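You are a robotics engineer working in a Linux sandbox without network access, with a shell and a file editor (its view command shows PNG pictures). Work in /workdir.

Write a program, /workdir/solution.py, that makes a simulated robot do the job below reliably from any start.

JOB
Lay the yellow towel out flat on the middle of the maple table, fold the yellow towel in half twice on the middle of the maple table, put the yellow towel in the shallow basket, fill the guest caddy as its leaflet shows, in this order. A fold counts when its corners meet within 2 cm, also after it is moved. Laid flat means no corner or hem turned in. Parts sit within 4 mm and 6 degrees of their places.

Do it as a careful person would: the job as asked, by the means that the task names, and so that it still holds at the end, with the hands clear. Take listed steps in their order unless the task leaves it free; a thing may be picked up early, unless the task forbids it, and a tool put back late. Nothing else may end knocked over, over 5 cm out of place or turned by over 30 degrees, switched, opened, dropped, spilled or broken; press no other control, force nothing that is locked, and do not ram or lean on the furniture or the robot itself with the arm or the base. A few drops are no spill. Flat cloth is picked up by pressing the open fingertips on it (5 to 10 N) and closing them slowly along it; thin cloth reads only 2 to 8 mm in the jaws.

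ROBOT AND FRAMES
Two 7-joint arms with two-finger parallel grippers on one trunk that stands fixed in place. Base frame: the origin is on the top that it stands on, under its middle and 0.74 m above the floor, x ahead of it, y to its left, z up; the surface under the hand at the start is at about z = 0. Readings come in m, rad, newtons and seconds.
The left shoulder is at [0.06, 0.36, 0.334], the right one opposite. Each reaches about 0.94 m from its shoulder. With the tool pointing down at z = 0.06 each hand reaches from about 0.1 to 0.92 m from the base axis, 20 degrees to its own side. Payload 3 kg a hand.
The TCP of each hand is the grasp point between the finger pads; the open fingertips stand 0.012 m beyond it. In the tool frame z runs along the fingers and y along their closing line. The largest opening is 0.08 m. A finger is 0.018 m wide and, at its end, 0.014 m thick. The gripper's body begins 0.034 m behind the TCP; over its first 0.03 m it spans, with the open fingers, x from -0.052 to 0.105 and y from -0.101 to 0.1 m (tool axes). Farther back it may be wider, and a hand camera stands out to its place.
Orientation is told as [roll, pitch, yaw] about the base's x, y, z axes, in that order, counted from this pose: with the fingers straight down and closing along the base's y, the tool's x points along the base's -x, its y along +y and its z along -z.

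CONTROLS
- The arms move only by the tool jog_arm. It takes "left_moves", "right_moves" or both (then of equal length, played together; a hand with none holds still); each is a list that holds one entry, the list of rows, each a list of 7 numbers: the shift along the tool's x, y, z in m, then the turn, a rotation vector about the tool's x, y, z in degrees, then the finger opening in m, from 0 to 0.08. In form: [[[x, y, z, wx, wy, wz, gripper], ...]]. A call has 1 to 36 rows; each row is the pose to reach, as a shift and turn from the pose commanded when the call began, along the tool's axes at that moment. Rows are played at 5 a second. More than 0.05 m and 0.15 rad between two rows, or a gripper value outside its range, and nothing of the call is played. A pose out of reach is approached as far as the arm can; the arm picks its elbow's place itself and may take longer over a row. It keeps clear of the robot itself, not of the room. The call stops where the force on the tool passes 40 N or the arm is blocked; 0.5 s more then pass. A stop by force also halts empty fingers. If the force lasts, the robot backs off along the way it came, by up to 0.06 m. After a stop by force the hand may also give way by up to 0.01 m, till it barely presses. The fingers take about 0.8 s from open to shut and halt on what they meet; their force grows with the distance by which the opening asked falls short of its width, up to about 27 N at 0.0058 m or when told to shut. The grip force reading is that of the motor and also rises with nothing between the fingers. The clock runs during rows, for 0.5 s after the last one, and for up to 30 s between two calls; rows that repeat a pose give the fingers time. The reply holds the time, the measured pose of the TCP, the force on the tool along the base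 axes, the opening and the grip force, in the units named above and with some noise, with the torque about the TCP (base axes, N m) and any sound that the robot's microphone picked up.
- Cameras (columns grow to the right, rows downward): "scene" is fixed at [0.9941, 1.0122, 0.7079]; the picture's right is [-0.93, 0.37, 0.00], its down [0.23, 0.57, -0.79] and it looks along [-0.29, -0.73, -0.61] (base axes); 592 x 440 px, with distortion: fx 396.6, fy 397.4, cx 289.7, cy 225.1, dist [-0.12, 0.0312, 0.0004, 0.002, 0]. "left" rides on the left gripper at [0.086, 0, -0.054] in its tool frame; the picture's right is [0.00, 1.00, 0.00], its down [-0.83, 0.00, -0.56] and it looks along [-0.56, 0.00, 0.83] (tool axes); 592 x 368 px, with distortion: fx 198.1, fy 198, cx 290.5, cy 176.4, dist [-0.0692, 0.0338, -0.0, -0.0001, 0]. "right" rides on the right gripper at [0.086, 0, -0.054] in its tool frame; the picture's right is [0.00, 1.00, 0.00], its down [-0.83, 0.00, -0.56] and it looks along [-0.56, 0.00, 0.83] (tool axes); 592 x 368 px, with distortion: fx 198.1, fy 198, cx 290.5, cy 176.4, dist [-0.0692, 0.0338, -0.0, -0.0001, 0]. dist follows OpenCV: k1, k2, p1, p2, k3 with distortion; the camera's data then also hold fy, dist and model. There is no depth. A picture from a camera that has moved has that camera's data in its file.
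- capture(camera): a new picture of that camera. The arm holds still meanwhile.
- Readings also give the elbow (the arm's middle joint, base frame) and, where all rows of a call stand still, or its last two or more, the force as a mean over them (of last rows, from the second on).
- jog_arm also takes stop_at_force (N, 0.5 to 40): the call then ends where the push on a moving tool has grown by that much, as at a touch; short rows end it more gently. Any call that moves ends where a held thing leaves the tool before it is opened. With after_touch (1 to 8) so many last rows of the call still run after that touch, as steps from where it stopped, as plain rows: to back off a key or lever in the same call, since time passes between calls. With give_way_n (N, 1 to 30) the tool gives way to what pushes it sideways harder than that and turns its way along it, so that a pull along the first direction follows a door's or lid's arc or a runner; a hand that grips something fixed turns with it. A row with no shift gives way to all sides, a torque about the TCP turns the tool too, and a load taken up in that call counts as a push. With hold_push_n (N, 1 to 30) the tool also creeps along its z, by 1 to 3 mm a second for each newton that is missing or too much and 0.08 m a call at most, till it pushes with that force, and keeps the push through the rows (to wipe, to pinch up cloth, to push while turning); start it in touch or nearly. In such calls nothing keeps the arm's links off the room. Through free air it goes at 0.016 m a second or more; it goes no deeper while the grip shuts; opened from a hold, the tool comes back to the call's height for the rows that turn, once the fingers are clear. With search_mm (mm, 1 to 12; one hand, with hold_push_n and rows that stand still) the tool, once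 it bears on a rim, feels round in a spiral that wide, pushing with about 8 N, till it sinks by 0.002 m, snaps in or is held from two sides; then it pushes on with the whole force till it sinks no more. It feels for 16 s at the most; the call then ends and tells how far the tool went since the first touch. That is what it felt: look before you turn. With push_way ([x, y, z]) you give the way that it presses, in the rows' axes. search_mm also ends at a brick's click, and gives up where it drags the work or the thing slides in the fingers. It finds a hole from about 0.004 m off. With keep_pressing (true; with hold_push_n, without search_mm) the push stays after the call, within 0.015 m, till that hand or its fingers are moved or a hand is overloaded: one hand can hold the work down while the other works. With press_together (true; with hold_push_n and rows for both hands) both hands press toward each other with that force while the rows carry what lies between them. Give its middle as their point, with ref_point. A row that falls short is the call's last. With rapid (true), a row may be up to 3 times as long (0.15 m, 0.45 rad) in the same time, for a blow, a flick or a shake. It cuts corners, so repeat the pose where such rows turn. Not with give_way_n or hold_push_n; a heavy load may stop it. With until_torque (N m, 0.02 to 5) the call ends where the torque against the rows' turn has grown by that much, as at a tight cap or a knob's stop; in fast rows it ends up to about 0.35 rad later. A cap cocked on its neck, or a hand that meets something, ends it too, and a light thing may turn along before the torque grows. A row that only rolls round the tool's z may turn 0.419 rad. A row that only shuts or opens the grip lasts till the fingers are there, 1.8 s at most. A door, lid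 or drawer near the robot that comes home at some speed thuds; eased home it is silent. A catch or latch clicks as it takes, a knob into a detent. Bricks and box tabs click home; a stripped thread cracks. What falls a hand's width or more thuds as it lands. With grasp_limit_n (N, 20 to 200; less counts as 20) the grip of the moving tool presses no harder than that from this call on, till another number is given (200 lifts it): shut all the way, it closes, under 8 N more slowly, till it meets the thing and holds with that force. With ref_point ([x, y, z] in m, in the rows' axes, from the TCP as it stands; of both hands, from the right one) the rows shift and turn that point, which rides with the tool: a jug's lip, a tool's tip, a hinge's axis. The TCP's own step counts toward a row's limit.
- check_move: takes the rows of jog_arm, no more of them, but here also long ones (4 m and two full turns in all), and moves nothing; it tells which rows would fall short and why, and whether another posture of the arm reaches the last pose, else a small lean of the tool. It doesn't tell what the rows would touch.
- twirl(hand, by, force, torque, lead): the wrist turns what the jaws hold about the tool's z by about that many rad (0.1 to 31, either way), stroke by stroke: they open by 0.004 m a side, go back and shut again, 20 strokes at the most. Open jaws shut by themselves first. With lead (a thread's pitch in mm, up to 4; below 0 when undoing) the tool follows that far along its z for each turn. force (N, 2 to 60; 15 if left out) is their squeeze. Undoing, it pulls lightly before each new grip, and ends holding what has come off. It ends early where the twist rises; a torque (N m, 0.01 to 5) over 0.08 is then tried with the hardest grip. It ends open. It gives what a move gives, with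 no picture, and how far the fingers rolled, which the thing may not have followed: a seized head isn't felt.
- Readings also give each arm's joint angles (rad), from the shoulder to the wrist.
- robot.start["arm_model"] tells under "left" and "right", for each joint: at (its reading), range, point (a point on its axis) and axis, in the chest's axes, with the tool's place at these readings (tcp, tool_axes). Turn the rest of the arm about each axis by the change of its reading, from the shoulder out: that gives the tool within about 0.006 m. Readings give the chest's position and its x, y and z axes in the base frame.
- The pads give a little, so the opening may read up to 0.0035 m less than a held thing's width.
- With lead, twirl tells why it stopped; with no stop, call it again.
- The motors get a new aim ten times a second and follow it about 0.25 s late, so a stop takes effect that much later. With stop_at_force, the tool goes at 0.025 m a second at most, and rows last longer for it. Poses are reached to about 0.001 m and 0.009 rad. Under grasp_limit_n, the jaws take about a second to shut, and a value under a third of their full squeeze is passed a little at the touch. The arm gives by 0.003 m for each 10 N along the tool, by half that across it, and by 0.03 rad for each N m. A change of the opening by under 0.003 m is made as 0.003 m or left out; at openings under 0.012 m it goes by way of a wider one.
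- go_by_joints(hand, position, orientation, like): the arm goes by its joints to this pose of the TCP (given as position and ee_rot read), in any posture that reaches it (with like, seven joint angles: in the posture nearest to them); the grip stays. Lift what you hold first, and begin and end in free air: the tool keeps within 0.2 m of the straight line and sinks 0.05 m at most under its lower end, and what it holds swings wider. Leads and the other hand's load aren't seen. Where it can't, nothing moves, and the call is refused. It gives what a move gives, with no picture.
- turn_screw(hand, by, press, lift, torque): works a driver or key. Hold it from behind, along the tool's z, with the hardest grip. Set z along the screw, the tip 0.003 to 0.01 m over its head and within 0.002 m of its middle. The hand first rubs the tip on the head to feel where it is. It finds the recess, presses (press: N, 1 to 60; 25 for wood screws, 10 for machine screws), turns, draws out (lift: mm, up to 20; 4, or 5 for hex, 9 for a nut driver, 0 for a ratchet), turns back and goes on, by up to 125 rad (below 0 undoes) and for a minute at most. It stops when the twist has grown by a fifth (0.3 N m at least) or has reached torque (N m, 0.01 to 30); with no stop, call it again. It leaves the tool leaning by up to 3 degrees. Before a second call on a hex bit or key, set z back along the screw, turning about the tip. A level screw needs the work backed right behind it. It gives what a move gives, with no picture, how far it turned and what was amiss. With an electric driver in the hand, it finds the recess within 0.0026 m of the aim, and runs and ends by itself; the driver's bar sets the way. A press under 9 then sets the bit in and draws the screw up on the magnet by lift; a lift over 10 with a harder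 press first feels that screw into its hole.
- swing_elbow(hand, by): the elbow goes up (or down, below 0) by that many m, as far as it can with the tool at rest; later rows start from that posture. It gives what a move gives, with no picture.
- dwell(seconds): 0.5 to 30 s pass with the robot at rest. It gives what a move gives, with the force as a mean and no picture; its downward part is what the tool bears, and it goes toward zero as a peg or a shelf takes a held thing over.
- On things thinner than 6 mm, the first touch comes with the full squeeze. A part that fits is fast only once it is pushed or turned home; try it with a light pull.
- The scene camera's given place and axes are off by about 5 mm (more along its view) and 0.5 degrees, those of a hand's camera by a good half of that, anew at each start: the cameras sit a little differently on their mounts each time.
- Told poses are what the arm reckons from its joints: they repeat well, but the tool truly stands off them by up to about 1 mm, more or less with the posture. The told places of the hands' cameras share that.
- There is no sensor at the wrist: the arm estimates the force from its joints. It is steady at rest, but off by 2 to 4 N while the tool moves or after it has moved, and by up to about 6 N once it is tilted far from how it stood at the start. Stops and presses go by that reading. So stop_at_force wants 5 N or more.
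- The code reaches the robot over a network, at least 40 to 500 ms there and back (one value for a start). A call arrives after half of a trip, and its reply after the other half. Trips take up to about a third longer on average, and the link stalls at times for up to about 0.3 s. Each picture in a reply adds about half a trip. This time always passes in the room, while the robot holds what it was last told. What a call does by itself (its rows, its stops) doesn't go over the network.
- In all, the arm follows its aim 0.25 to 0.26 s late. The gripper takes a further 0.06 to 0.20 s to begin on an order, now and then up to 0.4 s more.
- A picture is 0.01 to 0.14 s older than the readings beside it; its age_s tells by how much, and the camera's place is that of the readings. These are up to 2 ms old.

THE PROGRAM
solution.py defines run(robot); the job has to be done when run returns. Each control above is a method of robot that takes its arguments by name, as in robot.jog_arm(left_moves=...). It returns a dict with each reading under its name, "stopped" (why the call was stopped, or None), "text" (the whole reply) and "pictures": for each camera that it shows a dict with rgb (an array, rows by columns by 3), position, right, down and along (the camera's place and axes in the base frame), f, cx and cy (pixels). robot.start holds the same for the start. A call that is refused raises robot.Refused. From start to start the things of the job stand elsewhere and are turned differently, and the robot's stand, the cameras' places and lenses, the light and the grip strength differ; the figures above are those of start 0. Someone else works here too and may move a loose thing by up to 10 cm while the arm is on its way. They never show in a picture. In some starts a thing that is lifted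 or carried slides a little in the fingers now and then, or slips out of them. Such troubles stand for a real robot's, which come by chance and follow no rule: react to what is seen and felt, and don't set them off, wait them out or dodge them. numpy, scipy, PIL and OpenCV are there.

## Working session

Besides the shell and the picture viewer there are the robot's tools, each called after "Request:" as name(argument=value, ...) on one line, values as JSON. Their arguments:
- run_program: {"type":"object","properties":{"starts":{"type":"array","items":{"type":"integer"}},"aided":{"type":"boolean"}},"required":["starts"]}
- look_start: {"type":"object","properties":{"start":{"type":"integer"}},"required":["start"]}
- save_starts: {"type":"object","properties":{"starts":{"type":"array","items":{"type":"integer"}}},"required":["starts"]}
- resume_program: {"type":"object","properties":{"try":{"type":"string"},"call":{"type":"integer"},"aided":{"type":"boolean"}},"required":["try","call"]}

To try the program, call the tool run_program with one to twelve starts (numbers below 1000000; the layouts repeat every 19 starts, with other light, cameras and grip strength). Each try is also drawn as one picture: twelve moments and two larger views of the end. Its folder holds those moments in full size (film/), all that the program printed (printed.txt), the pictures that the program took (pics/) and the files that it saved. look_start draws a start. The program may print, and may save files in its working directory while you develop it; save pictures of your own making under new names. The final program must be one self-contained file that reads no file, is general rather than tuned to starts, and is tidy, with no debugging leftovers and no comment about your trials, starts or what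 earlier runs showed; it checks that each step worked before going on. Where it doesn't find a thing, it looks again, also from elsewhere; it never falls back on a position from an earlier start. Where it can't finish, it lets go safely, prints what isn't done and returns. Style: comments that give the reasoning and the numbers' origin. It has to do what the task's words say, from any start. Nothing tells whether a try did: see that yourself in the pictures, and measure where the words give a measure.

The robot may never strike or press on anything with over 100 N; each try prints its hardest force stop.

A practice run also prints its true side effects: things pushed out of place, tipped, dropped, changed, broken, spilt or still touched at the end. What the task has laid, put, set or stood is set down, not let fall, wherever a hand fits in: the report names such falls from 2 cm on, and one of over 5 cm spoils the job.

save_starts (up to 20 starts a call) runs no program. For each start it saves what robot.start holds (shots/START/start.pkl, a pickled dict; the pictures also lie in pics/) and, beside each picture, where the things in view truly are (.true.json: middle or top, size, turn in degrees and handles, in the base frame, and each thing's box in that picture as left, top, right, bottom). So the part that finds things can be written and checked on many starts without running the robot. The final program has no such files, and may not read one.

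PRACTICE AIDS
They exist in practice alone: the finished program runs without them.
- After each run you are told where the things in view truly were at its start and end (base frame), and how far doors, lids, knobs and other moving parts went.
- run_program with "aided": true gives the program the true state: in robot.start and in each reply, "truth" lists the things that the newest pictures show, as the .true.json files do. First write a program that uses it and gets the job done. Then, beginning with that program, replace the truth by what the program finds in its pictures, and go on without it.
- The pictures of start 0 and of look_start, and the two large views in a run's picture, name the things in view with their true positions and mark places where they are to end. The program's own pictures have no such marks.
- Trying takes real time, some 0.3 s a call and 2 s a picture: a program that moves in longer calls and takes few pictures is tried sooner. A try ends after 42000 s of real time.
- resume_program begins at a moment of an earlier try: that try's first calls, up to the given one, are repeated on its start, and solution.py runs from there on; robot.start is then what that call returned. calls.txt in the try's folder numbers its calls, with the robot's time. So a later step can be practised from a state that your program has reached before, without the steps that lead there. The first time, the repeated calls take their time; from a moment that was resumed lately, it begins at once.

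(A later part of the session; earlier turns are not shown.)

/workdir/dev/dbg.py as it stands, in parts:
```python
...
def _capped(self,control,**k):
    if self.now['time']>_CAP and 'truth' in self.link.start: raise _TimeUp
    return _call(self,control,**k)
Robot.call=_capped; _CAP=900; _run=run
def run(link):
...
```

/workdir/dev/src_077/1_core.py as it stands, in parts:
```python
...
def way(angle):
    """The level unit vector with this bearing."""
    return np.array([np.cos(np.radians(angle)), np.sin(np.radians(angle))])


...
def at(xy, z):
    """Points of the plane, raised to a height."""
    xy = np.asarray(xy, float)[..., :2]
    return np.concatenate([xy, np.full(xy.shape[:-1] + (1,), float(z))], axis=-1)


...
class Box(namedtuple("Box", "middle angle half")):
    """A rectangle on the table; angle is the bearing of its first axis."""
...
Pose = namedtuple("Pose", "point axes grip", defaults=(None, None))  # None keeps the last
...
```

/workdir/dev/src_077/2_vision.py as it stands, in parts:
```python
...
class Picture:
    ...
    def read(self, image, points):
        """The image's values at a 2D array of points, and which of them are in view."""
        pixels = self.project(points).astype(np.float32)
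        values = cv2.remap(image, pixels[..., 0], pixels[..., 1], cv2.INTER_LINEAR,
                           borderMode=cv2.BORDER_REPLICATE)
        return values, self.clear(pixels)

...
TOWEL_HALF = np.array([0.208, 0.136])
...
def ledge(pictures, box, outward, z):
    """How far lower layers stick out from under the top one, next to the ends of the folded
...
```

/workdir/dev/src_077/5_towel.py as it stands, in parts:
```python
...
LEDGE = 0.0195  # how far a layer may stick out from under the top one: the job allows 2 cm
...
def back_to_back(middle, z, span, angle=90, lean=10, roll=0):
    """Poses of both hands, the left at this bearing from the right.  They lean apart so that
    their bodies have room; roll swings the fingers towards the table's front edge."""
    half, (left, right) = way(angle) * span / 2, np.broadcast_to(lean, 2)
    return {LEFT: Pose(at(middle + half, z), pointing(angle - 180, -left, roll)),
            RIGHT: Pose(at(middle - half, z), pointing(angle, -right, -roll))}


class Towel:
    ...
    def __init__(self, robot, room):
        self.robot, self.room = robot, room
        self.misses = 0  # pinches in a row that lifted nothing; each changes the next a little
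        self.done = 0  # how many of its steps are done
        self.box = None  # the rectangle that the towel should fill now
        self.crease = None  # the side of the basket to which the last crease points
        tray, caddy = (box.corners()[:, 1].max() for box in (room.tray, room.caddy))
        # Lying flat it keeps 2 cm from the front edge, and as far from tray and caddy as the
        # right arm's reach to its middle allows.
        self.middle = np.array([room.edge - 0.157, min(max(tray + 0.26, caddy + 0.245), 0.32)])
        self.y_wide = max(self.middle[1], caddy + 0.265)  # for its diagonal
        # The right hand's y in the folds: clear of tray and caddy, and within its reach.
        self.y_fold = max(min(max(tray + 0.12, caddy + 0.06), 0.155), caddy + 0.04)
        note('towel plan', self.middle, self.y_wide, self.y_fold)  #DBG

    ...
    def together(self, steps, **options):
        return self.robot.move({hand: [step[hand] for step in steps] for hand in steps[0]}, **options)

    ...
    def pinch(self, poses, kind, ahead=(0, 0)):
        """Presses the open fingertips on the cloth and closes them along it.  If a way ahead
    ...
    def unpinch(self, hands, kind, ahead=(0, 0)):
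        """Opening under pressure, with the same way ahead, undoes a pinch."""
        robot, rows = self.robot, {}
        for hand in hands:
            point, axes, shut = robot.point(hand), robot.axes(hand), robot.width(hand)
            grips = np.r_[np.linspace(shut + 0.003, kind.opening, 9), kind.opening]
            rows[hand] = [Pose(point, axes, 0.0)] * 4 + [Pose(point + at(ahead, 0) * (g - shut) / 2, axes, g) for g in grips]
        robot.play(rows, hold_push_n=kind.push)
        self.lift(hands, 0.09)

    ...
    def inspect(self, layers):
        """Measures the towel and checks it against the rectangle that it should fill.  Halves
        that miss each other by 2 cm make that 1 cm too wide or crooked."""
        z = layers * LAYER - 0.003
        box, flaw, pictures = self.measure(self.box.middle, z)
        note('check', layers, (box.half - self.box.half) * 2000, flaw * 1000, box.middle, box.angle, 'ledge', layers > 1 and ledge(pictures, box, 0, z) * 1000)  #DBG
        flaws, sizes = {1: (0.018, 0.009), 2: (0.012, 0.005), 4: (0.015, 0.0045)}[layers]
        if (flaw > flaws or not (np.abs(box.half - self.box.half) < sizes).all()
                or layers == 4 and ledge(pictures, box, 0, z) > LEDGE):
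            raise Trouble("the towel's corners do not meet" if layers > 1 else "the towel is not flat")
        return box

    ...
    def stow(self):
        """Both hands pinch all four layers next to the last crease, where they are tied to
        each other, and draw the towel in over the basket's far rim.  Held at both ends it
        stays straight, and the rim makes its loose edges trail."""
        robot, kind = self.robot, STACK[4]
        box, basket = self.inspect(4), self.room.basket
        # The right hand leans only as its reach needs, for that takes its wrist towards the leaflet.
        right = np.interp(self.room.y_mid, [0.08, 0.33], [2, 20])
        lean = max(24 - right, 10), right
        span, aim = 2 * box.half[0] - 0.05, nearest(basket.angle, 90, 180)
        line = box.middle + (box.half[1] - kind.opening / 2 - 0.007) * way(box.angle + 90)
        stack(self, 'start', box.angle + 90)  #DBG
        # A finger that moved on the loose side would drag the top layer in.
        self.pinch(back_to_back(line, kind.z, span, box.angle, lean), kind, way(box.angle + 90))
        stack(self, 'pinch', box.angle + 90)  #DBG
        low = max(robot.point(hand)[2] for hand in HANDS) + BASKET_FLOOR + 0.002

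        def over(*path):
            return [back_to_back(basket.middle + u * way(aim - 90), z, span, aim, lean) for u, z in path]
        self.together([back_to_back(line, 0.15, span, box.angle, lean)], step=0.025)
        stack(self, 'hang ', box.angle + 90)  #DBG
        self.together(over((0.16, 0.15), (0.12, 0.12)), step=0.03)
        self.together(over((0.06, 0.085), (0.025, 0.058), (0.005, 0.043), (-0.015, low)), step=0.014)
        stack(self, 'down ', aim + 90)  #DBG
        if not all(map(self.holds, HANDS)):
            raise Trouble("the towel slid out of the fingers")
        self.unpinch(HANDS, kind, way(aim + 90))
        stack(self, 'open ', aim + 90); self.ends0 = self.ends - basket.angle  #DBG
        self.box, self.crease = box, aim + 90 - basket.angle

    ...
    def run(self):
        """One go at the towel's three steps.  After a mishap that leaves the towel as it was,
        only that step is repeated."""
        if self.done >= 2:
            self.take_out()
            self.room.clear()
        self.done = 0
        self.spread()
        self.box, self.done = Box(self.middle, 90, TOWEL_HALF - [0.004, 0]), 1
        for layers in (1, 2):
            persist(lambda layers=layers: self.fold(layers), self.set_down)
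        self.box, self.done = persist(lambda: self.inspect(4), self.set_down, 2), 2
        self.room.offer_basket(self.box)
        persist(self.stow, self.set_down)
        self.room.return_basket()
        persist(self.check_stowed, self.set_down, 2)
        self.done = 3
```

```bash
cd /workdir; for r in 070 071 072 073 074 075 076 077; do echo == $r; grep -n -E "angle = nearest\(box.angle \+ 90|line, high, y|line = |shift" dev/src_$r/5_towel.py | grep -v "free\|at(robot" ; python3 dev/t24.py $r q 2>/dev/null | head -2; done; python3 dev/t24.py '07[2-7]' 2>/dev/null | grep -E " 2 |  4  " | cut -c1-120
```

```text
== 070
22:    lack = sum(np.maximum(need + deeper - depth_in(outline, spots + shift), 0) ** 2
23:               for shift, need in ((-pad, 0.01), (0, 0.016), (pad, 0.01)))
138:            outline = find_outline(picture, z)
221:        outline = find_outline(robot.look(RIGHT))
258:            _, outline = self.look()
316:                picture, outline = self.look()
352:        angle = nearest(box.angle + 90, 90 - 90 * side, 180)
353:        line, high, y = box.middle, length + 0.028, self.y_fold + span / 2
413:        _, outline = self.look(basket.middle, 0.02)
table 7 mean out -16  -2   2  -2 along   5   1  -1   6 sd out   5   1   1   3 along   4   1   1   1
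== 071
22:    lack = sum(np.maximum(need + deeper - depth_in(outline, spots + shift), 0) ** 2
23:               for shift, need in ((-pad, 0.01), (0, 0.016), (pad, 0.01)))
140:            outline = find_outline(picture, z)
223:        outline = find_outline(robot.look(RIGHT))
260:            _, outline = self.look()
318:                picture, outline = self.look()
354:        angle = nearest(box.angle + 90, 90 - 90 * side, 180)
357:        line, high, y = box.middle - 0.002 * way(angle + 90), length + 0.028, self.y_fold + span / 2
432:        _, outline = self.look(basket.middle, 0.02)
table 11 mean out -17  -2   2  -9 along   5   1  -1   8 sd out   2   1   1   3 along   2   1   1   2
== 072
22:    lack = sum(np.maximum(need + deeper - depth_in(outline, spots + shift), 0) ** 2
23:               for shift, need in ((-pad, 0.01), (0, 0.016), (pad, 0.01)))
140:            outline = find_outline(picture, z)
223:        outline = find_outline(robot.look(RIGHT))
260:            _, outline = self.look()
318:                picture, outline = self.look()
355:        angle = nearest(box.angle + 90, 90 - 90 * side, 180)
356:        line, high, y = box.middle, length + 0.028, self.y_fold + span / 2
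387:        line = box.middle + (box.half[1] - kind.opening / 2 - 0.007) * way(box.angle + 90)
433:        _, outline = self.look(basket.middle, 0.02)
table 7 mean out -16  -2   2  -2 along   5   0   0   7 sd out   4   2   2   6 along   2   1   1   4
basket 2 mean out -15  -3   3  -3 along   7  -1   1   3 sd out   5   4   4  11 along   2   1   1   9
== 073
24:    lack = sum(np.maximum(need + deeper - depth_in(outline, spots + shift), 0) ** 2
25:               for shift, need in ((-pad, 0.01), (0, 0.016), (pad, 0.01)))
148:            outline = find_outline(picture, z)
231:        outline = find_outline(robot.look(RIGHT))
268:            _, outline = self.look()
326:                picture, outline = self.look()
364:        angle = nearest(box.angle + 90, 90 - 90 * side, 180)
365:        line, high, y = box.middle, length + 0.028, self.y_fold + span / 2
400:        line = box.middle + (box.half[1] - kind.opening / 2 - 0.007) * way(box.angle + 90)
446:        _, outline = self.look(basket.middle, 0.02)
table 13 mean out -16  -3   3  -1 along   5   0   0   7 sd out   4   2   2   3 along   3   1   1   2
== 074
24:    lack = sum(np.maximum(need + deeper - depth_in(outline, spots + shift), 0) ** 2
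25:               for shift, need in ((-pad, 0.01), (0, 0.016), (pad, 0.01)))
149:            outline = find_outline(picture, z)
233:        outline = find_outline(robot.look(RIGHT))
270:            _, outline = self.look()
330:                picture, outline = self.look()
373:        angle = nearest(box.angle + 90, 90 - 90 * side, 180) - (0.7 * side if layers == 1 else 0)
374:        line, high, y = box.middle + 0.003 * way(angle - 90), length + 0.028, self.y_fold + span / 2
409:        line = box.middle + (box.half[1] - kind.opening / 2 - 0.007) * way(box.angle + 90)
459:        _, outline = self.look(basket.middle, 0.02)
table 9 mean out -13  -1   1 -10 along   4  -1   1  10 sd out   3   1   1   5 along   3   1   1   2
== 075
25:    lack = sum(np.maximum(need + deeper - depth_in(outline, spots + shift), 0) ** 2
26:               for shift, need in ((-pad, 0.01), (0, 0.016), (pad, 0.01)))
150:            outline = find_outline(picture, z)
234:        outline = find_outline(robot.look(RIGHT))
271:            _, outline = self.look()
335:                picture, outline = self.look()
382:        angle = nearest(box.angle + 90, 90 - 90 * side, 180) - askew * side
383:        line, high, y = box.middle + more * way(angle - 90), length + 0.028, self.y_fold + span / 2
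418:        line = box.middle + (box.half[1] - kind.opening / 2 - 0.007) * way(box.angle + 90)
468:        _, outline = self.look(basket.middle, 0.02)
table 8 mean out -13  -5   5 -14 along -11  -3   3  11 sd out   5   2   2   3 along   8   4   4   7
== 076
25:    lack = sum(np.maximum(need + deeper - depth_in(outline, spots + shift), 0) ** 2
26:               for shift, need in ((-pad, 0.01), (0, 0.016), (pad, 0.01)))
150:            outline = find_outline(picture, z)
234:        outline = find_outline(robot.look(RIGHT))
271:            _, outline = self.look()
335:                picture, outline = self.look()
380:        angle = nearest(box.angle + 90, 90 - 90 * side, 180) - (0.7 * side if layers == 1 else 0)
381:        line, high, y = box.middle + 0.0025 * way(angle - 90), length + 0.028, self.y_fold + span / 2
416:        line = box.middle + (box.half[1] - kind.opening / 2 - 0.007) * way(box.angle + 90)
466:        _, outline = self.look(basket.middle, 0.02)
table 10 mean out -13  -2   2  -6 along   4   0   0   8 sd out   3   1   1   5 along   1   1   1   4
== 077
25:    lack = sum(np.maximum(need + deeper - depth_in(outline, spots + shift), 0) ** 2
26:               for shift, need in ((-pad, 0.01), (0, 0.016), (pad, 0.01)))
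150:            outline = find_outline(picture, z)
233:        outline = find_outline(robot.look(RIGHT))
270:            _, outline = self.look()
337:                picture, outline = self.look()
382:        angle = nearest(box.angle + 90, 90 - 90 * side, 180) - (0.7 * side if layers == 1 else 0)
383:        line, high, y = box.middle + 0.0025 * way(angle - 90), length + 0.028, self.y_fold + span / 2
418:        line = box.middle + (box.half[1] - kind.opening / 2 - 0.007) * way(box.angle + 90)
468:        _, outline = self.look(basket.middle, 0.02)
table 10 mean out -14  -1   1  -9 along   5   0   0   9 sd out   3   1   1   6 along   4   1   1   3
903 2 [0,1] [3,0] [-1  6] f7
903   4   out -17   0   0   2  along   4   0   0   3  gap 19 [-2  2] f8
904 2 [0,-4] [8,-2] [2 3] f6
904   4   out  51  47 -47 -46  along -73 -74  74  82  gap 183 [13 57] f62
905 2 [1,2] [2,1] [1 4] f5
905   4   out -15   1  -1 -11  along   5   0   0   9  gap 17 [-1  4] f9
905     B out -20   1  -1 -14  along   9  -2   2  13  gap 23 [  2 -32] f68
907 2 [0,1] [2,1] [-1  4] f6
907   4   out -18  -1   1   1  along   4   0   0   4  gap 19 [0 1] f8
908 2 [2,-2] [4,1] [0 6] f9
908   4   out -16  -2   2  -2  along   6   0   0   8  gap 20 [2 4] f9
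909 2 [3,3] [1,2] [-2  5] f6
909   4   out  51  45 -45 -40  along -69 -74  74  73  gap 173 [ 7 58] f66
909 2 [7,0] [3,2] [-1  8] f5
909   4   out -13  -2   2 -10  along   5  -1   1  14  gap 17 [0 5] f12
910 2 [10,-2] [2,-1] [0 6] f7
910   4   out -11  -7   7   8  along   3   0   0   2  gap 19 [-2  2] f7
911 2 [10,1] [3,-1] [0 8] f6
911   4   out -24   0   0   1  along  11   1  -1   5  gap 27 [-2  3] f8
1001 2 [7,1] [3,0] [-1  6] f6
1001   4   out -16  -4   4   1  along   7   1  -1   5  gap 21 [-1  2] f7
1002 2 [3,0] [9,2] [0 5] f5
1002   4   out -16  -2   2  -6  along   4   0   0  12  gap 18 [0 4] f8
1003 2 [2,0] [7,-1] [1 5] f6
1003   4   out -13  -3   3   2  along  -1   0   0   7  gap 16 [2 4] f9
1005 2 [1,4] [3,4] [2 4] f10
1005 2 [1,3] [4,6] [-3  2] f7
1005   4   out -12  -2   2  -6  along   1   1  -1   1  gap 14 [2 6] f9
1006 2 [0,-3] [5,-1] [0 6] f6
1006 2 [0,-1] [6,-3] [-4  2] f6
1006   4   out -18  -2   2  -3  along   2  -1   1   6  gap 20 [3 6] f7
1007 2 [7,-1] [5,-1] [0 6] f5
1007   4   out -16   0   0   1  along   6   0   0   8  gap 18 [0 3] f7
1007 2 [8,-2] [2,-3] [1 4] f5
1007   4   out -18  -2   2  -1  along   7   0   0   8  gap 21 [0 2] f7
1008 2 [6,0] [3,-2] [-1  6] f5
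1008   4   out -14  -2   2  -3  along   4  -1   1   9  gap 16 [0 3] f7
1009 2 [2,3] [4,1] [-1  5] f5
1009 2 [4,1] [4,2] [-5  2] f7
1009   4   out -20  -1   1  -5  along   5  -3   3   9  gap 21 [3 5] f8
1011 2 [5,0] [4,-2] [-1  5] f6
1011   4   out -12  -8   8   7  along   5   1  -1   6  gap 21 [-2  4] f8
1012 2 [4,-2] [1,0] [-3  5] f7
1012   4   out -15  -3   3  -3  along   3  -1   1   7  gap 18 [0 4] f7
1013 2 [9,2] [3,2] [1 5] f6
1013   4   out -13  -3   3  -1  along   4   1  -1   6  gap 16 [-1  3] f7
1018 2 [3,-2] [4,-1] [2 5] f5
1018 2 [3,-1] [5,-3] [-2  3] f5
1018   4   out -28   0   0  -2  along  11  -1   1   8  gap 30 [1 2] f6
1102 2 [0,4] [4,4] [0 4] f5
1102   4   out  -8   0   0 -12  along   0  -2   2  11  gap 18 [0 5] f12
1103 2 [1,3] [2,4] [-3  6] f7
1103   4   out -13  -4   4 -16  along   3   0   0  10  gap 22 [-3  6] f9
1105 2 [-1,4] [4,4] [-1  5] f6
1105   4   out -11  -1   1 -10  along  -1  -1   1  10  gap 15 [1 4] f10
1106 2 [6,7] [4,5] [1 4] f6
1106   4   out -15  -3   3 -14  along   8   1  -1  11  gap 20 [-1  8] f14
1109 2 [3,1] [0,-1] [2 6] f5
1109   4   out -12   0   0 -10  along   4  -2   2  12  gap 17 [0 4] f11
1111 2 [2,3] [2,0] [1 7] f4
1111   4   out -18  -1   1   0  along   6   0   0   4  gap 20 [0 4] f8
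1113 2 [-1,4] [2,3] [-2  3] f6
1113   4   out -11  -1   1 -13  along   4  -1   1  11  gap 18 [0 4] f13
1117 2 [2,-2] [1,0] [0 4] f8
1117   4   out -14   0   0  -6  along   5  -1   1   8  gap 15 [3 4] f13
1118 2 [1,1] [3,1] [-2  7] f7
1118   4   out -18   0   0 -11  along   7   0   0  10  gap 19 [-1  5] f10
1200 2 [-26,18] [4,19] [5 3] f16
1200 2 [-24,20] [6,27] [3 2] f19
1200 2 [-12,7] [3,7] [-2  1] f8
1200 2 [-8,4] [3,9] [-6 -2] f7
1201 2 [28,-26] [6,26] [9 1] f21
1202 2 [4,17] [18,-19] [5 3] f16
1202 2 [5,17] [-13,12] [0 0] f12
1202   4   out -22  -4   4 -14  along  -1  -7   7  16  gap 27 [3 4] f10
1203 2 [-9,12] [3,12] [ 7 -2] f12
1203 2 [-8,8] [4,13] [ 1 -3] f9
1203   4   out -10  -7   7 -17  along -11  -3   3  16  gap 28 [10  6] f11
1204 2 [-12,7] [5,6] [1 3] f10
1204 2 [-5,-2] [5,8] [-5  1] f8
1204   4   out -19  -2   2 -16  along  -8  -8   8  19  gap 30 [6 8] f14
1205 2 [32,-27] [7,25] [4 8] f18
1205 2 [0,0] [5,10] [4 1] f11
1205 2 [-7,8] [5,12] [-1 -2] f9
1205   4   out -18  -4   4 -18  along  -4  -9   9  20  gap 33 [8 8] f11
1206 2 [0,0] [3,15] [3 3] f14
1206   4   out  -7  -8   8 -12  along -20  -5   5  12  gap 33 [0 1] f11
1207 2 [2,13] [-19,14] [2 2] f14
1207   4   out  -7  -6   6 -12  along -23   1  -1   4  gap 28 [-4  6] f9
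1209 2 [0,0] [7,14] [4 1] f14
1209   4   out -13  -7   7  -7  along  -3   0   0   5  gap 19 [0 3] f8
1212 2 [26,26] [5,-20] [7 5] f17
1212   4   out  21  37 -37  -9  along -120 -137 137 107  gap 283 [67 28] f63
1214 2 [23,-15] [2,18] [3 3] f12
1214 2 [-16,6] [4,18] [-5  1] f8
1214   4   out -11  -2   2 -15  along -16   5  -5  -1  gap 22 [0 5] f18
1214 2 [-20,16] [2,15] [2 3] f14
1214 2 [-17,9] [3,17] [-3  1] f12
1216 2 [33,-28] [1,30] [8 7] f20
1216 2 [31,-24] [5,24] [4 7] f16
1216 2 [31,-26] [6,30] [6 3] f20
1301 2 [2,0] [5,0] [3 6] f6
1301   4   out -13   0   0  -7  along   5   0   0   6  gap 14 [-2  5] f9
1302 2 [8,2] [2,3] [1 4] f6
1302 2 [8,3] [2,2] [-5  1] f7
1302   4   out -10  -4   4  -1  along   2   1  -1   9  gap 14 [2 7] f7
1303 2 [1,3] [2,3] [-1  5] f5
1303   4   out -16  -1   1   0  along   5   1  -1   5  gap 19 [0 2] f8
1304 2 [2,-1] [3,-1] [-1  1] f7
1304   4   out -13  -3   3  -4  along   3   0   0   2  gap 16 [-3  5] f8
1306 2 [2,2] [3,1] [-2  5] f6
1306   4   out -12   0   0 -13  along   5   0   0  13  gap 18 [1 3] f11
1307 2 [3,1] [3,1] [-2  3] f6
1307   4   out -15  -3   3  -1  along   2  -1   1   7  gap 18 [5 5] f10
1308 2 [0,3] [3,5] [-1  5] f6
1308   4   out -14  -3   3 -15  along   6   0   0  12  gap 22 [-1  7] f14
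1309 2 [1,2] [5,5] [-1  6] f5
1309   4   out -11  -1   1 -11  along   3  -1   1  12  gap 17 [-1  4] f11
1311 2 [8,0] [3,2] [0 7] f5
1311   4   out  -8  -2   2  -3  along   4   1  -1   5  gap 12 [-4  5] f9
1312 2 [0,0] [3,3] [-2  7] f8
1312   4   out -16   0   0  -2  along   4   0   0   5  gap 17 [-2  3] f7
1400 2 [12,2] [1,5] [ 5 -1] f8
1400   4   out  52  46 -46 -44  along -71 -75  75  72  gap 177 [15 51] f57
1401 2 [0,0] [-41,-48] [18  3] f30
1402 2 [1,2] [7,-1] [-2  7] f7
1402   4   out -21   0   0   2  along  13   1  -1   6  gap 26 [0 4] f6
1403 2 [0,4] [5,2] [2 5] f6
1403   4   out -12   0   0 -11  along   5  -1   1  13  gap 18 [2 7] f12
1404 2 [9,2] [3,1] [0 6] f5
1404   4   out -16  -2   2 -12  along   9   1  -1  12  gap 21 [-2  7] f13
1405 2 [-1,2] [1,2] [-1  2] f6
1405   4   out -10  -1   1 -13  along   1  -1   1  11  gap 18 [1 4] f13
1406 2 [0,3] [3,2] [1 6] f5
1406 2 [1,1] [3,2] [-3  2] f6
1406   4   out -15  -1   1  -1  along   4   0   0   6  gap 16 [3 5] f7
1407 2 [1,4] [3,4] [0 3] f6
1407   4   out -12  -1   1 -13  along   2  -1   1  12  gap 18 [0 2] f11
1408 2 [0,5] [2,3] [-1  5] f6
1408 2 [2,3] [3,6] [-5  3] f6
1408   4   out -11  -3   3 -15  along  -2   3  -3   8  gap 21 [2 8] f15
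1409 2 [1,4] [1,3] [-2  5] f6
1409   4   out -16   0   0 -15  along   6   0   0  12  gap 20 [0 6] f13
1410 2 [2,2] [5,2] [-1  5] f5
1410   4   out -10   0   0  -9  along   3  -1   1  12  gap 16 [0 4] f9
1411 2 [2,0] [4,2] [0 6] f5
1411   4   out -16  -3   3  -1  along   6  -1   1   3  gap 20 [-3  5] f7
table 57 mean out -14  -2   2  -7 along   2  -1   1   9 sd out   4   2   2   7 along   7   2   2   4
basket 2 mean out -15  -3   3  -3 along   7  -1   1   3 sd out   5   4   4  11 along   2   1   1   9
a,s,b,d   6   2   0   0 T  16  14  18  17  15  17  24  18  17  17  13  20  15  18  15  20  18  17  14  27  16  22  13  1
a,s,b,d   7   0   4   0 T  17  16  17  15  15  15  24  15  14  14  12  17  16  16  12  19  16  15  11  28  18  20  15  1
```

```bash
cd /workdir; for s in 1400 1401 1402; do echo == $s; grep -v merit runs/077_start$s/log.txt | cut -c1-200 | sed -n 1,75p | grep -v "^basket now\|^slide\|^caddy now"; done
```

```text
== 1400
room 0.1705 0.734 (array([0.542, 0.408]), -3.0) (array([ 0.444, -0.171]), 89.0) (array([ 0.63 , -0.152]), 110.0) [0.326,0.625] [0.606,0.873]
towel plan [0.577,0.208] 0.2278 0.06029
look t=46/43 a0.32 198x188@529,182,114 f51 [[521,118,3],[420,210,16],[491,224,40],[593,85,3]] 0.32 
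 pinched m1 [452.9,215.5,20.6,9.0,-187.0]
 hangs 0.4525
trailed t=78/124 a1.34 1423x126@634,855,80 f116 [[577,345,5],[550,434,224],[585,467,159],[543,141,3]] 0.24 
 pinched m1 [528.6,178.7,16.4,7.0,107.3]
SHORT stopped in row 3 (right hand): the held thing left the tool; the commanded pose is now the measured one [0.528,0.178,0.079,0.529,0.179,0.146] [0.503,0.89,0.445,1.48,-0.454,0.876,-0.775]
Trouble: stopped in row 3 (right hand): the held thing left the tool; the commanded pose is now the measured one. 
trailed t=100/210 a1.31 1402x134@631,845,81 f124 [[579,349,4],[550,434,224],[580,470,159],[535,141,3]] 0.23 
 pinched m2 [535.7,184.6,16.7,6.1,-28.3]
 taut 0.3425 0.3848 0.4525 0.0074 0.0042
look t=131/318 a0.51 325x218@665,225,53 f119 [[488,175,10],[649,439,3],[687,387,3],[663,21,3]] 0.51 
 hem -3.713 [0.684,0.025] [0.714,0.397] True True
 by hem 0.5052 False
 pinched m1 [699.5,363.5,19.1,9.0,-4.6] [666.2,65.9,15.7,8.0,-4.5]
 taut 0.258 0.2894 0.39 0.0067 0.007
look t=163/390 a0.82 374x247@542,200,93 f26 [[464,21,3],[469,312,3],[623,357,6],[632,29,3]] 0.8 
 hem -6.872 [0.431,0.005] [0.411,0.353] True True
 by hem 0.8151 True
 pinched m1 [427.2,315.9,17.1,7.0,3.1] [443.8,43.3,17.4,7.4,3.4]
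 taut 0.2339 0.2744 0.39 0.0064 0.0074
look t=198/458 a0.88 402x259@574,234,85 f75 [[471,68,10],[523,311,3],[721,430,3],[682,22,8]] 0.87 
 hem -7.94 [0.676,0.018] [0.716,0.42] True True
 by hem 0.8802 False
 pinched m1 [698.8,383.8,17.3,8.3,-5.9] [670.8,61.8,15.2,7.0,-5.6]
 taut 0.2839 0.3113 0.39 0.0035 0.0061
look t=232/511 a0.97 408x273@557,212,90 f29 [[430,14,3],[441,428,3],[671,409,3],[697,13,5]] 0.96 
 hem -8.072 [0.428,0.01] [0.439,0.421] True True
 by hem 0.9687 True
 pinched m1 [448.8,383.3,16.6,6.4,-1.6] [437.5,53.7,15.4,4.5,-1.3]
SHORT stopped in row 3 (left hand): the held thing left the tool; the commanded pose is now the measured one [0.448,0.386,0.07,0.449,0.383,0.117] [0.437,0.05,0.068,0.438,0.054,0.115] [-0.2,0.2,0.1,2.8
Trouble: stopped in row 3 (left hand): the held thing left the tool; the commanded pose is now the measured one. 
look t=256/549 a0.98 413x269@555,204,89 f12 [[423,5,3],[428,405,3],[694,415,3],[687,1,6]] 0.97 
look t=258/551 a0.99 415x270@555,204,89 f12 [[423,5,3],[428,405,3],[694,415,3],[687,1,6]] 0.97 
look t=262/555 a0.99 414x271@563,210,89 f13 [[423,5,3],[428,405,3],[694,415,3],[687,1,6]] 0.97 
check 1 [6.6,-1.6] 12.26 [0.559,0.207] 88.97 ledge False
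 pinched m2 [674.1,201.6,17.5,6.4,-181.6] [445.5,208.8,16.6,9.3,-1.5]
  lifted 0.0058 0.009
  laid 0.0058 0.0064
look t=301/652 a0.50 275x206@606,165,87 f7 [[701,27,8],[689,25,4],[716,297,4],[717,302,12]] 0.5 GAP2 [12,2] [1,5]
look t=309/658 a0.50 276x206@615,172,88 f9 [[701,27,8],[689,25,4],[716,297,4],[717,302,12]] 0.5 GAP2 [12,2] [1,5]
check 2 [5.1,-1.3] 8.024 [0.61,0.169] 87.42 ledge 1
 pinched m1 [692.4,161.2,21.7,8.3,-182.9] [531.2,169.8,20.8,8.0,-2.7]
  lifted 0.0058 0.008
  laid 0.0058 0.007
look t=345/758 a0.33 220x188@656,125,88 f58 [[706,238,8],[798,92,-8],[792,88,-23],[704,241,3]] 0.36 GAP2 [2,-3] [6,4]
look t=349/762 a0.33 222x189@666,132,89 f56 [[706,238,8],[798,92,-8],[792,88,-23],[704,241,3]] 0.36 GAP2 [2,-3] [6,4]
check 4 [14.9,50.9] 56.88 [0.661,0.129] 88.28 ledge 3
Trouble: the towel's corners do not meet. 
look t=353/767 a0.33 220x188@656,125,88 f57 [[706,238,8],[798,92,-8],[792,88,-23],[704,241,3]] 0.36 GAP2 [2,-3] [6,4]
look t=358/772 a0.33 222x189@666,132,89 f56 [[706,238,8],[798,92,-8],[792,88,-23],[704,241,3]] 0.36 GAP2 [2,-3] [6,4]
check 4 [15.2,50.7] 56.5 [0.661,0.129] 88.26 ledge 3
Trouble: the towel's corners do not meet. 
Trouble: the towel's corners do not meet. 
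look t=364/778 a0.37 232x196@658,121,88 f59 [[706,238,8],[798,92,-8],[792,88,-23],[704,241,3]] 0.36 GAP2 [2,-3] [6,4]
 pinched m1 [594.3,208.5,19.3,7.4,-44.0]
 hangs 0.4193
look t=401/913 a0.35 360x106@560,304,90 f27 [[625,406,3],[538,123,7],[507,149,3],[542,513,4]] 0.35 
 pinched m1 [542.2,141.9,17.3,6.7,-105.6]
 hangs 0.4863
trailed t=432/1007 a1.86 1452x205@607,870,81 f196 [[545,338,6],[557,429,263],[564,443,4],[503,108,8]] 0.37 
 pinched m1 [497.4,152.9,18.1,8.0,97.6]
 taut 0.3763 0.3963 0.4863 0.0026 0.0038
look t=462/1096 a0.58 400x186@553,202,90 f86 [[459,109,3],[663,438,25],[448,286,6],[656,-21,3]] 0.58 
 hem -6.238 [0.438,0.103] [0.662,0.439] True True
 by hem 0.5757 True
 pinched m1 [643.3,394.2,18.7,8.3,-33.8] [467.2,133.9,16.9,7.0,-33.6]
 taut 0.2738 0.3045 0.39 0.0061 0.0064
look t=503/1192 a0.68 411x193@575,204,87 f37 [[631,47,8],[656,386,32],[500,417,5],[479,4,3]] 0.66 
 hem -8.303 [0.471,0.004] [0.498,0.411] True True
 by hem 0.684 True
== 1401
room 0.2718 0.742 (array([0.477, 0.559]), 4.0) (array([ 0.451, -0.086]), 94.0) (array([ 0.636, -0.044]), 105.0) [0.3,0.773] [0.588,1.013]
towel plan [0.585,0.313] 0.3332 0.1487
look t=53/46 a0.29 209x161@548,279,72 f33 [[521,218,3],[447,337,4],[510,342,41],[593,185,3]] 0.29 
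 pinched m1 [525.3,367.4,18.8,4.2,-60.6]
 hangs 0.4628
trailed t=81/102 a0.90 1296x59@616,856,78 f129 [[492,215,18],[529,573,13],[565,496,226],[573,261,15]] 0.32 
 pinched m1 [520.4,256.2,19.0,8.1,54.1]
 taut 0.3528 0.4592 0.4628 0.0039 0.0062
look t=114/171 a0.60 460x183@627,323,87 f93 [[700,72,16],[515,426,4],[748,547,8],[532,230,3]] 0.6 
 hem -6.681 [0.7,0.072] [0.517,0.423] True True
 by hem 0.597 True
 pinched m1 [552.1,398.9,16.7,6.2,27.3] [684.3,115.4,18.4,7.6,28.2]
 taut 0.2716 0.3046 0.39 0.0042 0.0036
look t=148/260 a0.83 414x225@552,316,87 f22 [[637,108,15],[618,475,14],[459,534,3],[459,133,3]] 0.83 
 hem -6.736 [0.668,0.101] [0.664,0.509] True True
 by hem 0.834 False
 pinched m1 [653.4,471.7,18.5,8.1,0.3] [655.8,140.7,20.1,9.0,0.8]
 taut 0.2916 0.3253 0.39 0.0073 0.0078
look t=182/340 a0.85 415x228@589,313,86 f17 [[671,104,14],[654,507,11],[495,531,3],[465,117,3]] 0.83 
 hem -8.21 [0.465,0.117] [0.496,0.528] True True
 by hem 0.8545 True
 pinched m1 [506.0,488.2,15.9,6.7,-4.7] [483.4,158.0,16.0,7.0,-4.1]
 taut 0.2906 0.3225 0.39 0.0059 0.0059
look t=218/406 a1.00 406x278@592,311,90 f17 [[718,103,3],[721,520,3],[451,515,3],[462,137,3]] 0.98 
 hem -7.574 [0.721,0.108] [0.719,0.516] True True
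 by hem 0.9964 False
 pinched m1 [711.4,473.9,16.1,6.7,0.1] [711.0,145.1,17.9,7.3,0.5]
 taut 0.2887 0.322 0.39 0.0062 0.0039
look t=256/470 a0.99 410x276@560,316,90 f35 [[697,115,3],[671,496,3],[429,529,3],[430,111,3]] 0.97 
 hem -8.221 [0.433,0.111] [0.429,0.522] True True
 by hem 0.9874 True
 pinched m1 [441.1,485.9,15.9,0.0,0.8] [442.8,149.5,15.8,7.3,0.9]
Trouble: a pinch came up empty. 
look t=285/510 a0.99 409x274@561,314,90 f11 [[697,114,3],[696,520,6],[426,513,3],[430,113,3]] 0.98 
look t=286/512 a1.00 411x275@561,314,90 f11 [[697,114,3],[696,520,6],[426,513,3],[430,113,3]] 0.98 
look t=292/517 a1.00 411x275@558,314,90 f12 [[697,114,3],[696,520,6],[426,513,3],[430,113,3]] 0.98 
check 1 [3.2,3.2] 11.21 [0.559,0.314] 89.58 ledge False
 pinched m2 [677.2,306.8,16.6,6.2,-181.5] [442.9,315.8,17.7,5.9,-0.7]
  lifted 0.0045 0.0056
  laid 0.0045 0.0039
look t=333/620 a0.53 294x208@626,268,94 f30 [[702,426,3],[731,381,3],[700,110,6],[741,158,3]] 0.54 GAP2 [0,0] [-41,-48]
look t=338/625 a0.54 293x209@624,267,93 f30 [[702,426,3],[731,381,3],[700,110,6],[741,158,3]] 0.54 GAP2 [0,0] [-41,-48]
check 2 [18.3,2.9] 30.28 [0.625,0.268] 93.46 ledge 2
Trouble: the towel's corners do not meet. 
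look t=343/629 a0.53 294x209@627,267,93 f30 [[702,426,3],[731,381,3],[700,110,6],[741,158,3]] 0.54 GAP2 [0,0] [-41,-48]
look t=348/634 a0.54 293x209@623,267,93 f31 [[702,426,3],[731,381,3],[700,110,6],[741,158,3]] 0.54 GAP2 [0,0] [-41,-48]
check 2 [18.2,3.1] 30.43 [0.625,0.267] 93.08 ledge 1
Trouble: the towel's corners do not meet. 
look t=354/640 a0.53 292x208@627,268,94 f29 [[702,426,3],[731,381,3],[700,110,6],[741,158,3]] 0.54 GAP2 [0,0] [-41,-48]
look t=359/645 a0.54 293x209@624,268,93 f30 [[702,426,3],[731,381,3],[700,110,6],[741,158,3]] 0.54 GAP2 [0,0] [-41,-48]
check 2 [17.4,2.7] 29.45 [0.625,0.268] 93.61 ledge 1
Trouble: the towel's corners do not meet. 
Trouble: the towel's corners do not meet. 
look t=364/651 a0.55 296x211@628,267,94 f30 [[702,426,3],[731,381,3],[700,110,6],[741,158,3]] 0.54 GAP2 [0,0] [-41,-48]
 pinched m1 [547.6,378.6,18.9,6.7,-39.0]
 hangs 0.3662
look t=400/738 a0.33 303x137@575,386,79 f61 [[606,493,3],[568,428,3],[550,222,9],[558,266,9]] 0.33 
 pinched m1 [572.5,259.0,17.6,6.2,-117.5]
 hangs 0.4723
trailed t=432/849 a1.17 1216x101@628,847,81 f63 [[612,210,3],[500,516,31],[557,559,236],[589,355,3]] 0.35 
 pinched m1 [585.1,244.9,17.4,6.4,77.5]
 taut 0.3623 0.4714 0.4723 0.005 0.0042
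look t=463/966 a0.52 481x150@610,338,91 f104 [[670,82,8],[513,396,17],[663,594,3],[523,225,3]] 0.52 
 pinched m1 [552.9,395.3,16.9,0.0,-178.9]
Trouble: a pinch came up empty. 
look t=484/1009 a0.52 473x152@608,339,91 f103 [[655,86,3],[511,397,15],[662,593,4],[509,248,3]] 0.53 
 pinched m2 [554.7,375.8,18.2,6.2,46.5]
 hangs 0.4549
trailed t=514/1098 a1.36 1205x131@645,840,80 f44 [[535,414,3],[555,532,188],[583,529,3],[543,226,3]] 0.28 
 pinched m1 [540.1,272.0,17.0,6.7,93.0]
SHORT stopped in row 3 (right hand): the held thing left the tool; the commanded pose is now the measured one [0.538,0.271,0.078,0.54,0.272,0.147] [0.49,1.187,0.691,1.101,-0.646,0.925,-0.48]
Trouble: stopped in row 3 (right hand): the held thing left the tool; the commanded pose is now the measured one. 
== 1402
room -0.1342 0.746 (array([0.513, 0.161]), -10.0) (array([ 0.455, -0.471]), 99.0) (array([ 0.649, -0.439]), 85.0) [0.19,0.424] [0.462,0.64]
towel plan [0.589,-0.089] -0.06928 -0.2308
look t=42/38 a0.29 211x160@544,-124,70 f45 [[521,-182,3],[447,-63,4],[510,-58,41],[593,-215,3]] 0.29 
 pinched m1 [524.1,-36.4,20.1,3.0,-62.5]
 hangs 0.5001
trailed t=63/91 a1.64 1176x171@624,466,79 f74 [[528,-97,3],[517,168,42],[568,107,294],[627,-2,3]] 0.3 
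 pinched m1 [538.3,-98.1,19.2,9.5,87.1]
 taut 0.3901 0.4219 0.5001 0.0029 0.0092
look t=93/178 a0.54 382x213@670,-88,116 f127 [[672,-257,11],[492,40,7],[682,139,5],[616,-229,6]] 0.53 
 hem -6.945 [0.681,-0.317] [0.494,0.037] True True
 by hem 0.5449 True
 pinched m1 [521.8,9.9,15.7,6.7,28.1] [675.7,-283.9,21.4,7.9,27.9]
 taut 0.2922 0.3701 0.39 0.0042 0.0067
look t=128/266 a0.67 402x200@637,-111,101 f48 [[663,-258,13],[675,112,10],[504,66,3],[621,-328,7]] 0.65 
 hem -7.661 [0.616,-0.335] [0.505,0.063] True True
 by hem 0.6676 True
 pinched m1 [526.9,28.8,16.6,6.3,15.6] [623.7,-295.0,15.4,0.0,46.0]
Trouble: a pinch came up empty. 
look t=152/311 a0.66 405x196@647,-112,106 f52 [[665,-262,16],[673,112,9],[504,59,3],[615,-320,7]] 0.64 
 hem -8.033 [0.619,-0.327] [0.505,0.057] True True
 by hem 0.6606 True
 pinched m2 [533.7,17.1,16.2,7.9,16.3] [622.7,-280.0,15.2,7.3,16.4]
 taut 0.2697 0.3041 0.39 0.0067 0.0043
look t=187/379 a0.66 406x201@570,-87,85 f53 [[509,-291,6],[486,122,7],[616,85,9],[633,-269,10]] 0.65 
 pinched m1 [521.3,-258.6,15.8,6.1,-155.0]
 hangs 0.4927
trailed t=217/438 a1.10 1288x145@585,463,83 f144 [[577,127,259],[588,50,7],[511,-191,3],[553,140,43]] 0.26 
 pinched m1 [529.7,-148.9,17.1,7.3,62.4]
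 taut 0.3827 0.4632 0.4927 0.0042 0.0061
look t=246/497 a0.60 462x178@604,-75,91 f94 [[673,181,5],[539,-163,3],[692,-321,18],[530,16,3]] 0.59 
 pinched m1 [542.7,-177.5,17.5,7.6,29.0]
 hangs 0.3881
look t=279/565 a0.40 408x127@588,-21,90 f40 [[556,-216,5],[630,178,3],[612,176,3],[570,-43,3]] 0.39 
 pinched m1 [623.4,-193.9,19.0,6.7,-215.3]
 hangs 0.4506
trailed t=310/650 a1.09 1266x118@637,457,83 f96 [[550,159,158],[559,-100,5],[609,-185,20],[611,147,54]] 0.28 
 pinched m1 [589.3,-134.4,19.2,8.9,-57.7]
 taut 0.3406 0.3976 0.4506 0.0065 0.0079
look t=337/719 a0.57 429x158@619,-65,90 f80 [[631,164,3],[493,-224,3],[654,-317,10],[550,39,3]] 0.56 
 hem -3.745 [0.685,-0.3] [0.692,0.138] True True
 by hem 0.5732 False
 pinched m1 [682.0,104.0,19.1,7.6,-0.8] [671.7,-277.7,21.3,8.3,-0.9]
 taut 0.3 0.3874 0.39 0.0061 0.007
look t=368/830 a0.63 413x227@659,-78,68 f127 [[646,154,3],[479,-221,3],[703,-325,16],[551,43,3]] 0.62 
 pinched m1 [516.9,-209.7,16.0,5.6,22.0]
 hangs 0.4362
trailed t=395/920 a1.03 1150x111@641,379,88 f85 [[541,-47,3],[577,143,219],[573,173,3],[677,-171,3]] 0.33 
 pinched m1 [627.3,-157.1,20.6,8.9,-71.8]
 taut 0.3262 0.4342 0.4362 0.0033 0.0063
look t=428/1021 a0.60 445x173@595,-75,89 f81 [[481,-170,3],[691,166,14],[465,25,3],[711,-283,3]] 0.59 
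 hem -6.124 [0.681,-0.29] [0.468,0.025] True True
 by hem 0.5976 True
 pinched m1 [499.1,-2.1,16.3,6.3,34.6] [658.7,-268.4,15.7,7.6,34.3]
 taut 0.2722 0.3296 0.39 0.0063 0.0079
look t=462/1113 a0.89 396x258@623,-112,88 f27 [[518,-316,3],[510,98,7],[717,87,40],[761,-283,-37]] 0.87 
 hem -8.133 [0.513,-0.314] [0.51,0.096] True True
 by hem 0.8859 True
 pinched m1 [522.4,52.5,15.7,7.2,0.4] [526.2,-277.6,15.0,7.6,0.7]
 taut 0.29 0.3214 0.39 0.0065 0.0043
look t=498/1189 a1.01 410x282@598,-91,90 f12 [[459,-284,3],[452,106,4],[722,124,3],[727,-294,3]] 0.97 
look t=499/1190 a1.02 411x283@598,-91,90 f11 [[459,-284,3],[452,106,4],[722,124,3],[727,-294,3]] 0.97 
look t=503/1195 a1.02 411x282@595,-89,90 f11 [[459,-284,3],[452,106,4],[722,124,3],[727,-294,3]] 0.97 
check 1 [2.8,10.6] 11.08 [0.596,-0.09] 90.34 ledge False
 pinched m1 [476.2,-90.0,16.9,4.2,1.0] [718.3,-84.4,16.2,6.6,180.8]
  lifted 0.004 0.0061
  laid 0.004 0.004
look t=546/1286 a0.53 280x213@627,-116,89 f7 [[727,23,3],[728,25,10],[726,-252,7],[719,-251,3]] 0.5 GAP2 [1,2] [7,-1]
look t=550/1290 a0.52 281x212@625,-114,89 f7 [[727,23,3],[728,25,10],[726,-252,7],[719,-251,3]] 0.5 GAP2 [1,2] [7,-1]
check 2 [-2.1,6.8] 6.879 [0.626,-0.115] 89.07 ledge 0
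 pinched m1 [543.5,-112.6,20.7,8.9,-0.7] [711.0,-114.1,20.5,9.0,179.2]
  lifted 0.0089 0.0089
  laid 0.0078 0.0076
```

```bash
cd /workdir; for d in runs/07[67]_*; do echo $d $(grep -E "^check 4" $d/log.txt | awk '{print $3,$4,"L",$NF}' | tr '\n' ' ') $(grep "S start" $d/log.txt | head -1 | cut -c8-56) ; done
```

```text
runs/076_start1300
runs/076_start1301 [-2.3,4.9] 8.714 L 4 [-0.55,-0.505] 8.377 L 4 out -13 0 0 -7 | along 5 0 0 6 | z
runs/076_start1302 [1.8,6.6] 7.217 L 4 [-0.19,-0.041] 6.833 L 4 out -10 -4 4 -1 | along 2 1 -1 9 | z
runs/076_start1303 [-0.1,2.3] 8.175 L 1 [-0.023,0.304] 8.508 L 1 out -16 -1 1 0 | along 5 1 -1 5 | z
runs/076_start1304 [-2.7,5.3] 8.202 L 4 [-0.066,-0.102] 8.367 L 4 out -13 -3 3 -4 | along 3 0 0 2 | z
runs/076_start1305
runs/076_start1306 [0.6,2.9] 11.36 L 9 [0.187,-0.129] 11.66 L 9 out -12 0 0 -13 | along 5 0 0 13 | z
runs/076_start1307 [5.1,4.8] 9.554 L 2 [-0.1,0.374] 8.776 L 2 out -15 -3 3 -1 | along 2 -1 1 7 | z
runs/076_start1308 [-1.1,6.6] 14.37 L 15 [0.396,0.391] 14.74 L 15 out -14 -3 3 -15 | along 6 0 0 12 | z
runs/076_start1309 [-1.1,4.3] 10.73 L 9 [0.375,0.411] 11.13 L 9 out -11 -1 1 -11 | along 3 -1 1 12 | z
runs/076_start1311 [-3.6,5.3] 9.406 L 5 [-0.171,0.332] 9.189 L 7 out -8 -2 2 -3 | along 4 1 -1 5 | z
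runs/076_start1312 [-1.9,2.7] 7.464 L 1 [-0.032,0.329] 7.762 L 1 out -16 0 0 -2 | along 4 0 0 5 | z
runs/077_start1400 [14.9,50.9] 56.88 L 3 [15.2,50.7] 56.5 L 3
runs/077_start1401
runs/077_start1402 [-0.4,3.5] 6.342 L 0
runs/077_start1403 [2.0,6.7] 11.87 L 11 [-0.105,0.603] 11.7 L 11 out -12 0 0 -11 | along 5 -1 1 13 | z
runs/077_start1404 [-1.5,7.3] 13.14 L 11 [0.01,0.495] 13.35 L 10 out -16 -2 2 -12 | along 9 1 -1 12 | z
runs/077_start1405 [0.6,4.5] 12.58 L 11 [-0.118,0.551] 13.27 L 11 out -10 -1 1 -13 | along 1 -1 1 11 | z
runs/077_start1406 [2.9,4.8] 6.801 L 2 [-0.54,-0.195] 7.494 L 2 out -15 -1 1 -1 | along 4 0 0 6 | z
runs/077_start1407 [-0.111,1.996] 11.3 L 9 [0.089,0.088] 10.73 L 9 out -12 -1 1 -13 | along 2 -1 1 12 | z
runs/077_start1408 [1.6,7.9] 15.11 L 14 [1.3,8.0] 14.49 L 15 [0.361,-0.211] 14.63 L 15 out -11 -3 3 -14 | along -2 3 -3 8 | z
runs/077_start1409 [-0.1,6.3] 12.82 L 11 [-0.237,0.316] 12.93 L 12 out -16 0 0 -15 | along 6 0 0 12 | z
runs/077_start1410 [-0.3,4.2] 8.974 L 6 [0.046,0.593] 9.163 L 7 out -10 0 0 -9 | along 3 -1 1 12 | z
runs/077_start1411 [-3.0,4.8] 7.363 L 4 [0.016,-0.192] 7.632 L 4 out -16 -3 3 -1 | along 6 -1 1 3 | z
```

```bash
cd /workdir; python3 - <<'E'
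p='src/5_towel.py'; s=open(p).read()
def rep(a,b):
    global s
    assert s.count(a)==1,a
    s=s.replace(a,b)
rep('''        """Opening under pressure, with the same way ahead, undoes a pinch."""
        robot, rows = self.robot, {}
''','''        """Opening under pressure undoes a pinch.  If a way ahead is given, first the front
        fingers move and then the rear ones, which strokes the pleat out to both sides."""
        robot, rows, half = self.robot, {}, kind.opening / 2
''')
rep('''            rows[hand] = [Pose(point, axes, 0.0)] * 4 + [Pose(point + at(ahead, 0) * (g - shut) / 2, axes, g) for g in grips]
''','''            rows[hand] = [Pose(point, axes, 0.0)] * 4 + [
                Pose(point + at(ahead, 0) * (half - shut - abs(grip - half)) / 2, axes, grip) for grip in grips]
''')
rep('''        self.crease = None  # the side''','''        self.ledge = 0.0  # how far the top layer was last seen to fall short of those below
        self.crease = None  # the side''')
rep('''        if (flaw > flaws or not (np.abs(box.half - self.box.half) < sizes).all()
                or layers == 4 and ledge(pictures, box, 0, z) > LEDGE):
''','''        self.ledge = ledge(pictures, box, 0, z) if layers == 4 else 0.0
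        if flaw > flaws or self.ledge > LEDGE or not (np.abs(box.half - self.box.half) < sizes).all():
''')
rep('''        # A finger that moved on the loose side would drag the top layer in.
        self.pinch(back_to_back(line, kind.z, span, box.angle, lean), kind, way(box.angle + 90))
''','''        # Round the last crease the outer layer loses about 2 cm, partly at the top and partly at
        # the bottom.  A finger that moves on the loose side shifts that loss towards the top, so
        # it only does where the top is still flush.
        ahead = way(box.angle + 90) if self.ledge > 0.005 else (0, 0)
        self.pinch(back_to_back(line, kind.z, span, box.angle, lean), kind, ahead)
''')
rep('''        self.together(over((0.06, 0.085), (0.025, 0.058), (0.005, 0.043), (-0.015, low)), step=0.014)
''','''        self.together(over((0.06, 0.085), (0.025, 0.06), (0, low + 0.01), (-0.033, low + 0.008)), step=0.014)
        self.together(over((-0.033, low)), step=0.004)
''')
rep('''        self.box, self.done = Box(self.middle, 90, TOWEL_HALF - [0.004, 0]), 1
''','''        self.box, self.done, self.misses = Box(self.middle, 90, TOWEL_HALF - [0.004, 0]), 1, 0
''')
open(p,'w').write(s)
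E
sed -i "s/if self.now\['time'\]>_CAP and 'truth' in self.link.start: raise _TimeUp/if self.now['time']>_CAP: raise _TimeUp/; s/_CAP=900/_CAP=1150/" dev/dbg.py; grep -n _CAP dev/dbg.py; python3 build.py final; python3 build.py debug; cp -r src dev/src_078; timeout 600 python3 dev/t32.py 2>&1 | grep -i basket | tail -20
```

```text
48:    if self.now['time']>_CAP: raise _TimeUp
50:Robot.call=_capped; _CAP=1150; _run=run
unused set() set()
1751 lines
1862 lines
layout 0 j5,6 fold2 [ 1.77  0.25 -0.74  0.35] basket [0.473 0.365] stretch [0.377 0.537] [0.495 0.658] leaflet 57 gap 0.02
j5,6 fold2 [ 1.64  0.32 -0.59  0.5 ] basket [0.46  0.423] stretch [0.372 0.597] [0.482 0.673] leaflet 12 gap 0.02
j5,6 fold2 [ 1.62  0.33 -0.57  0.52] basket [0.459 0.432] stretch [0.375 0.605] [0.483 0.68 ] leaflet 46 gap 0.02
layout 3 j5,6 fold2 [ 1.76  0.25 -0.72  0.36] basket [0.473 0.371] stretch [0.379 0.541] [0.496 0.662] leaflet 108 gap 0.02
layout 4 j5,6 fold2 [ 1.72  0.28 -0.66  0.41] basket [0.469 0.394] stretch [0.373 0.564] [0.487 0.666] leaflet 33 gap 0.02
j5,6 fold2 [ 1.62  0.33 -0.57  0.52] basket [0.467 0.449] stretch [0.389 0.605] [0.495 0.689] leaflet 19 gap 0.02
layout 6 j5,6 fold2 [ 1.81  0.16 -0.95  0.23] basket [0.473 0.267] stretch [0.371 0.476] [0.506 0.608] leaflet 88 gap 0.02
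layout 7 j5,6 fold2 [ 1.73  0.27 -0.68  0.4 ] basket [0.462 0.372] stretch [0.369 0.558] [0.485 0.656] leaflet 83 gap 0.02
layout 8 j5,6 fold2 [ 1.77  0.24 -0.75  0.34] basket [0.475 0.36 ] stretch [0.377 0.532] [0.496 0.655] leaflet 83 gap 0.02
j5,6 fold2 [ 1.62  0.33 -0.57  0.52] basket [0.468 0.45 ] stretch [0.39  0.605] [0.496 0.69 ] leaflet 47 gap 0.02
j5,6 fold2 [ 1.62  0.33 -0.57  0.52] basket [0.457 0.427] stretch [0.37  0.605] [0.479 0.674] leaflet 26 gap 0.02
j5,6 fold2 [ 1.63  0.32 -0.58  0.51] basket [0.459 0.426] stretch [0.372 0.601] [0.482 0.675] leaflet 13 gap 0.02
layout 12 j5,6 fold2 [ 1.77  0.24 -0.74  0.35] basket [0.474 0.363] stretch [0.378 0.534] [0.496 0.656] leaflet 58 gap 0.02
layout 13 j5,6 fold2 [ 1.76  0.25 -0.73  0.36] basket [0.473 0.367] stretch [0.378 0.538] [0.495 0.659] leaflet 67 gap 0.02
j5,6 fold2 [ 1.64  0.32 -0.59  0.49] basket [0.463 0.428] stretch [0.377 0.596] [0.486 0.679] leaflet 44 gap 0.02
layout 15 j5,6 fold2 [-0.72  0.36  1.76  0.25] basket [0.469 0.066] stretch [0.383 0.386] [0.586 0.492] leaflet 146 gap 0.02
j5,6 fold2 [ 1.62  0.33 -0.57  0.52] basket [0.458 0.43 ] stretch [0.373 0.605] [0.481 0.678] leaflet 38 gap 0.02
layout 17 j5,6 fold2 [ 1.77  0.25 -0.73  0.36] basket [0.475 0.37 ] stretch [0.38  0.537] [0.498 0.662] leaflet 45 gap 0.02
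layout 18 j5,6 fold2 [ 1.76  0.25 -0.73  0.36] basket [0.473 0.367] stretch [0.378 0.538] [0.495 0.659] leaflet 77 gap 0.02
```

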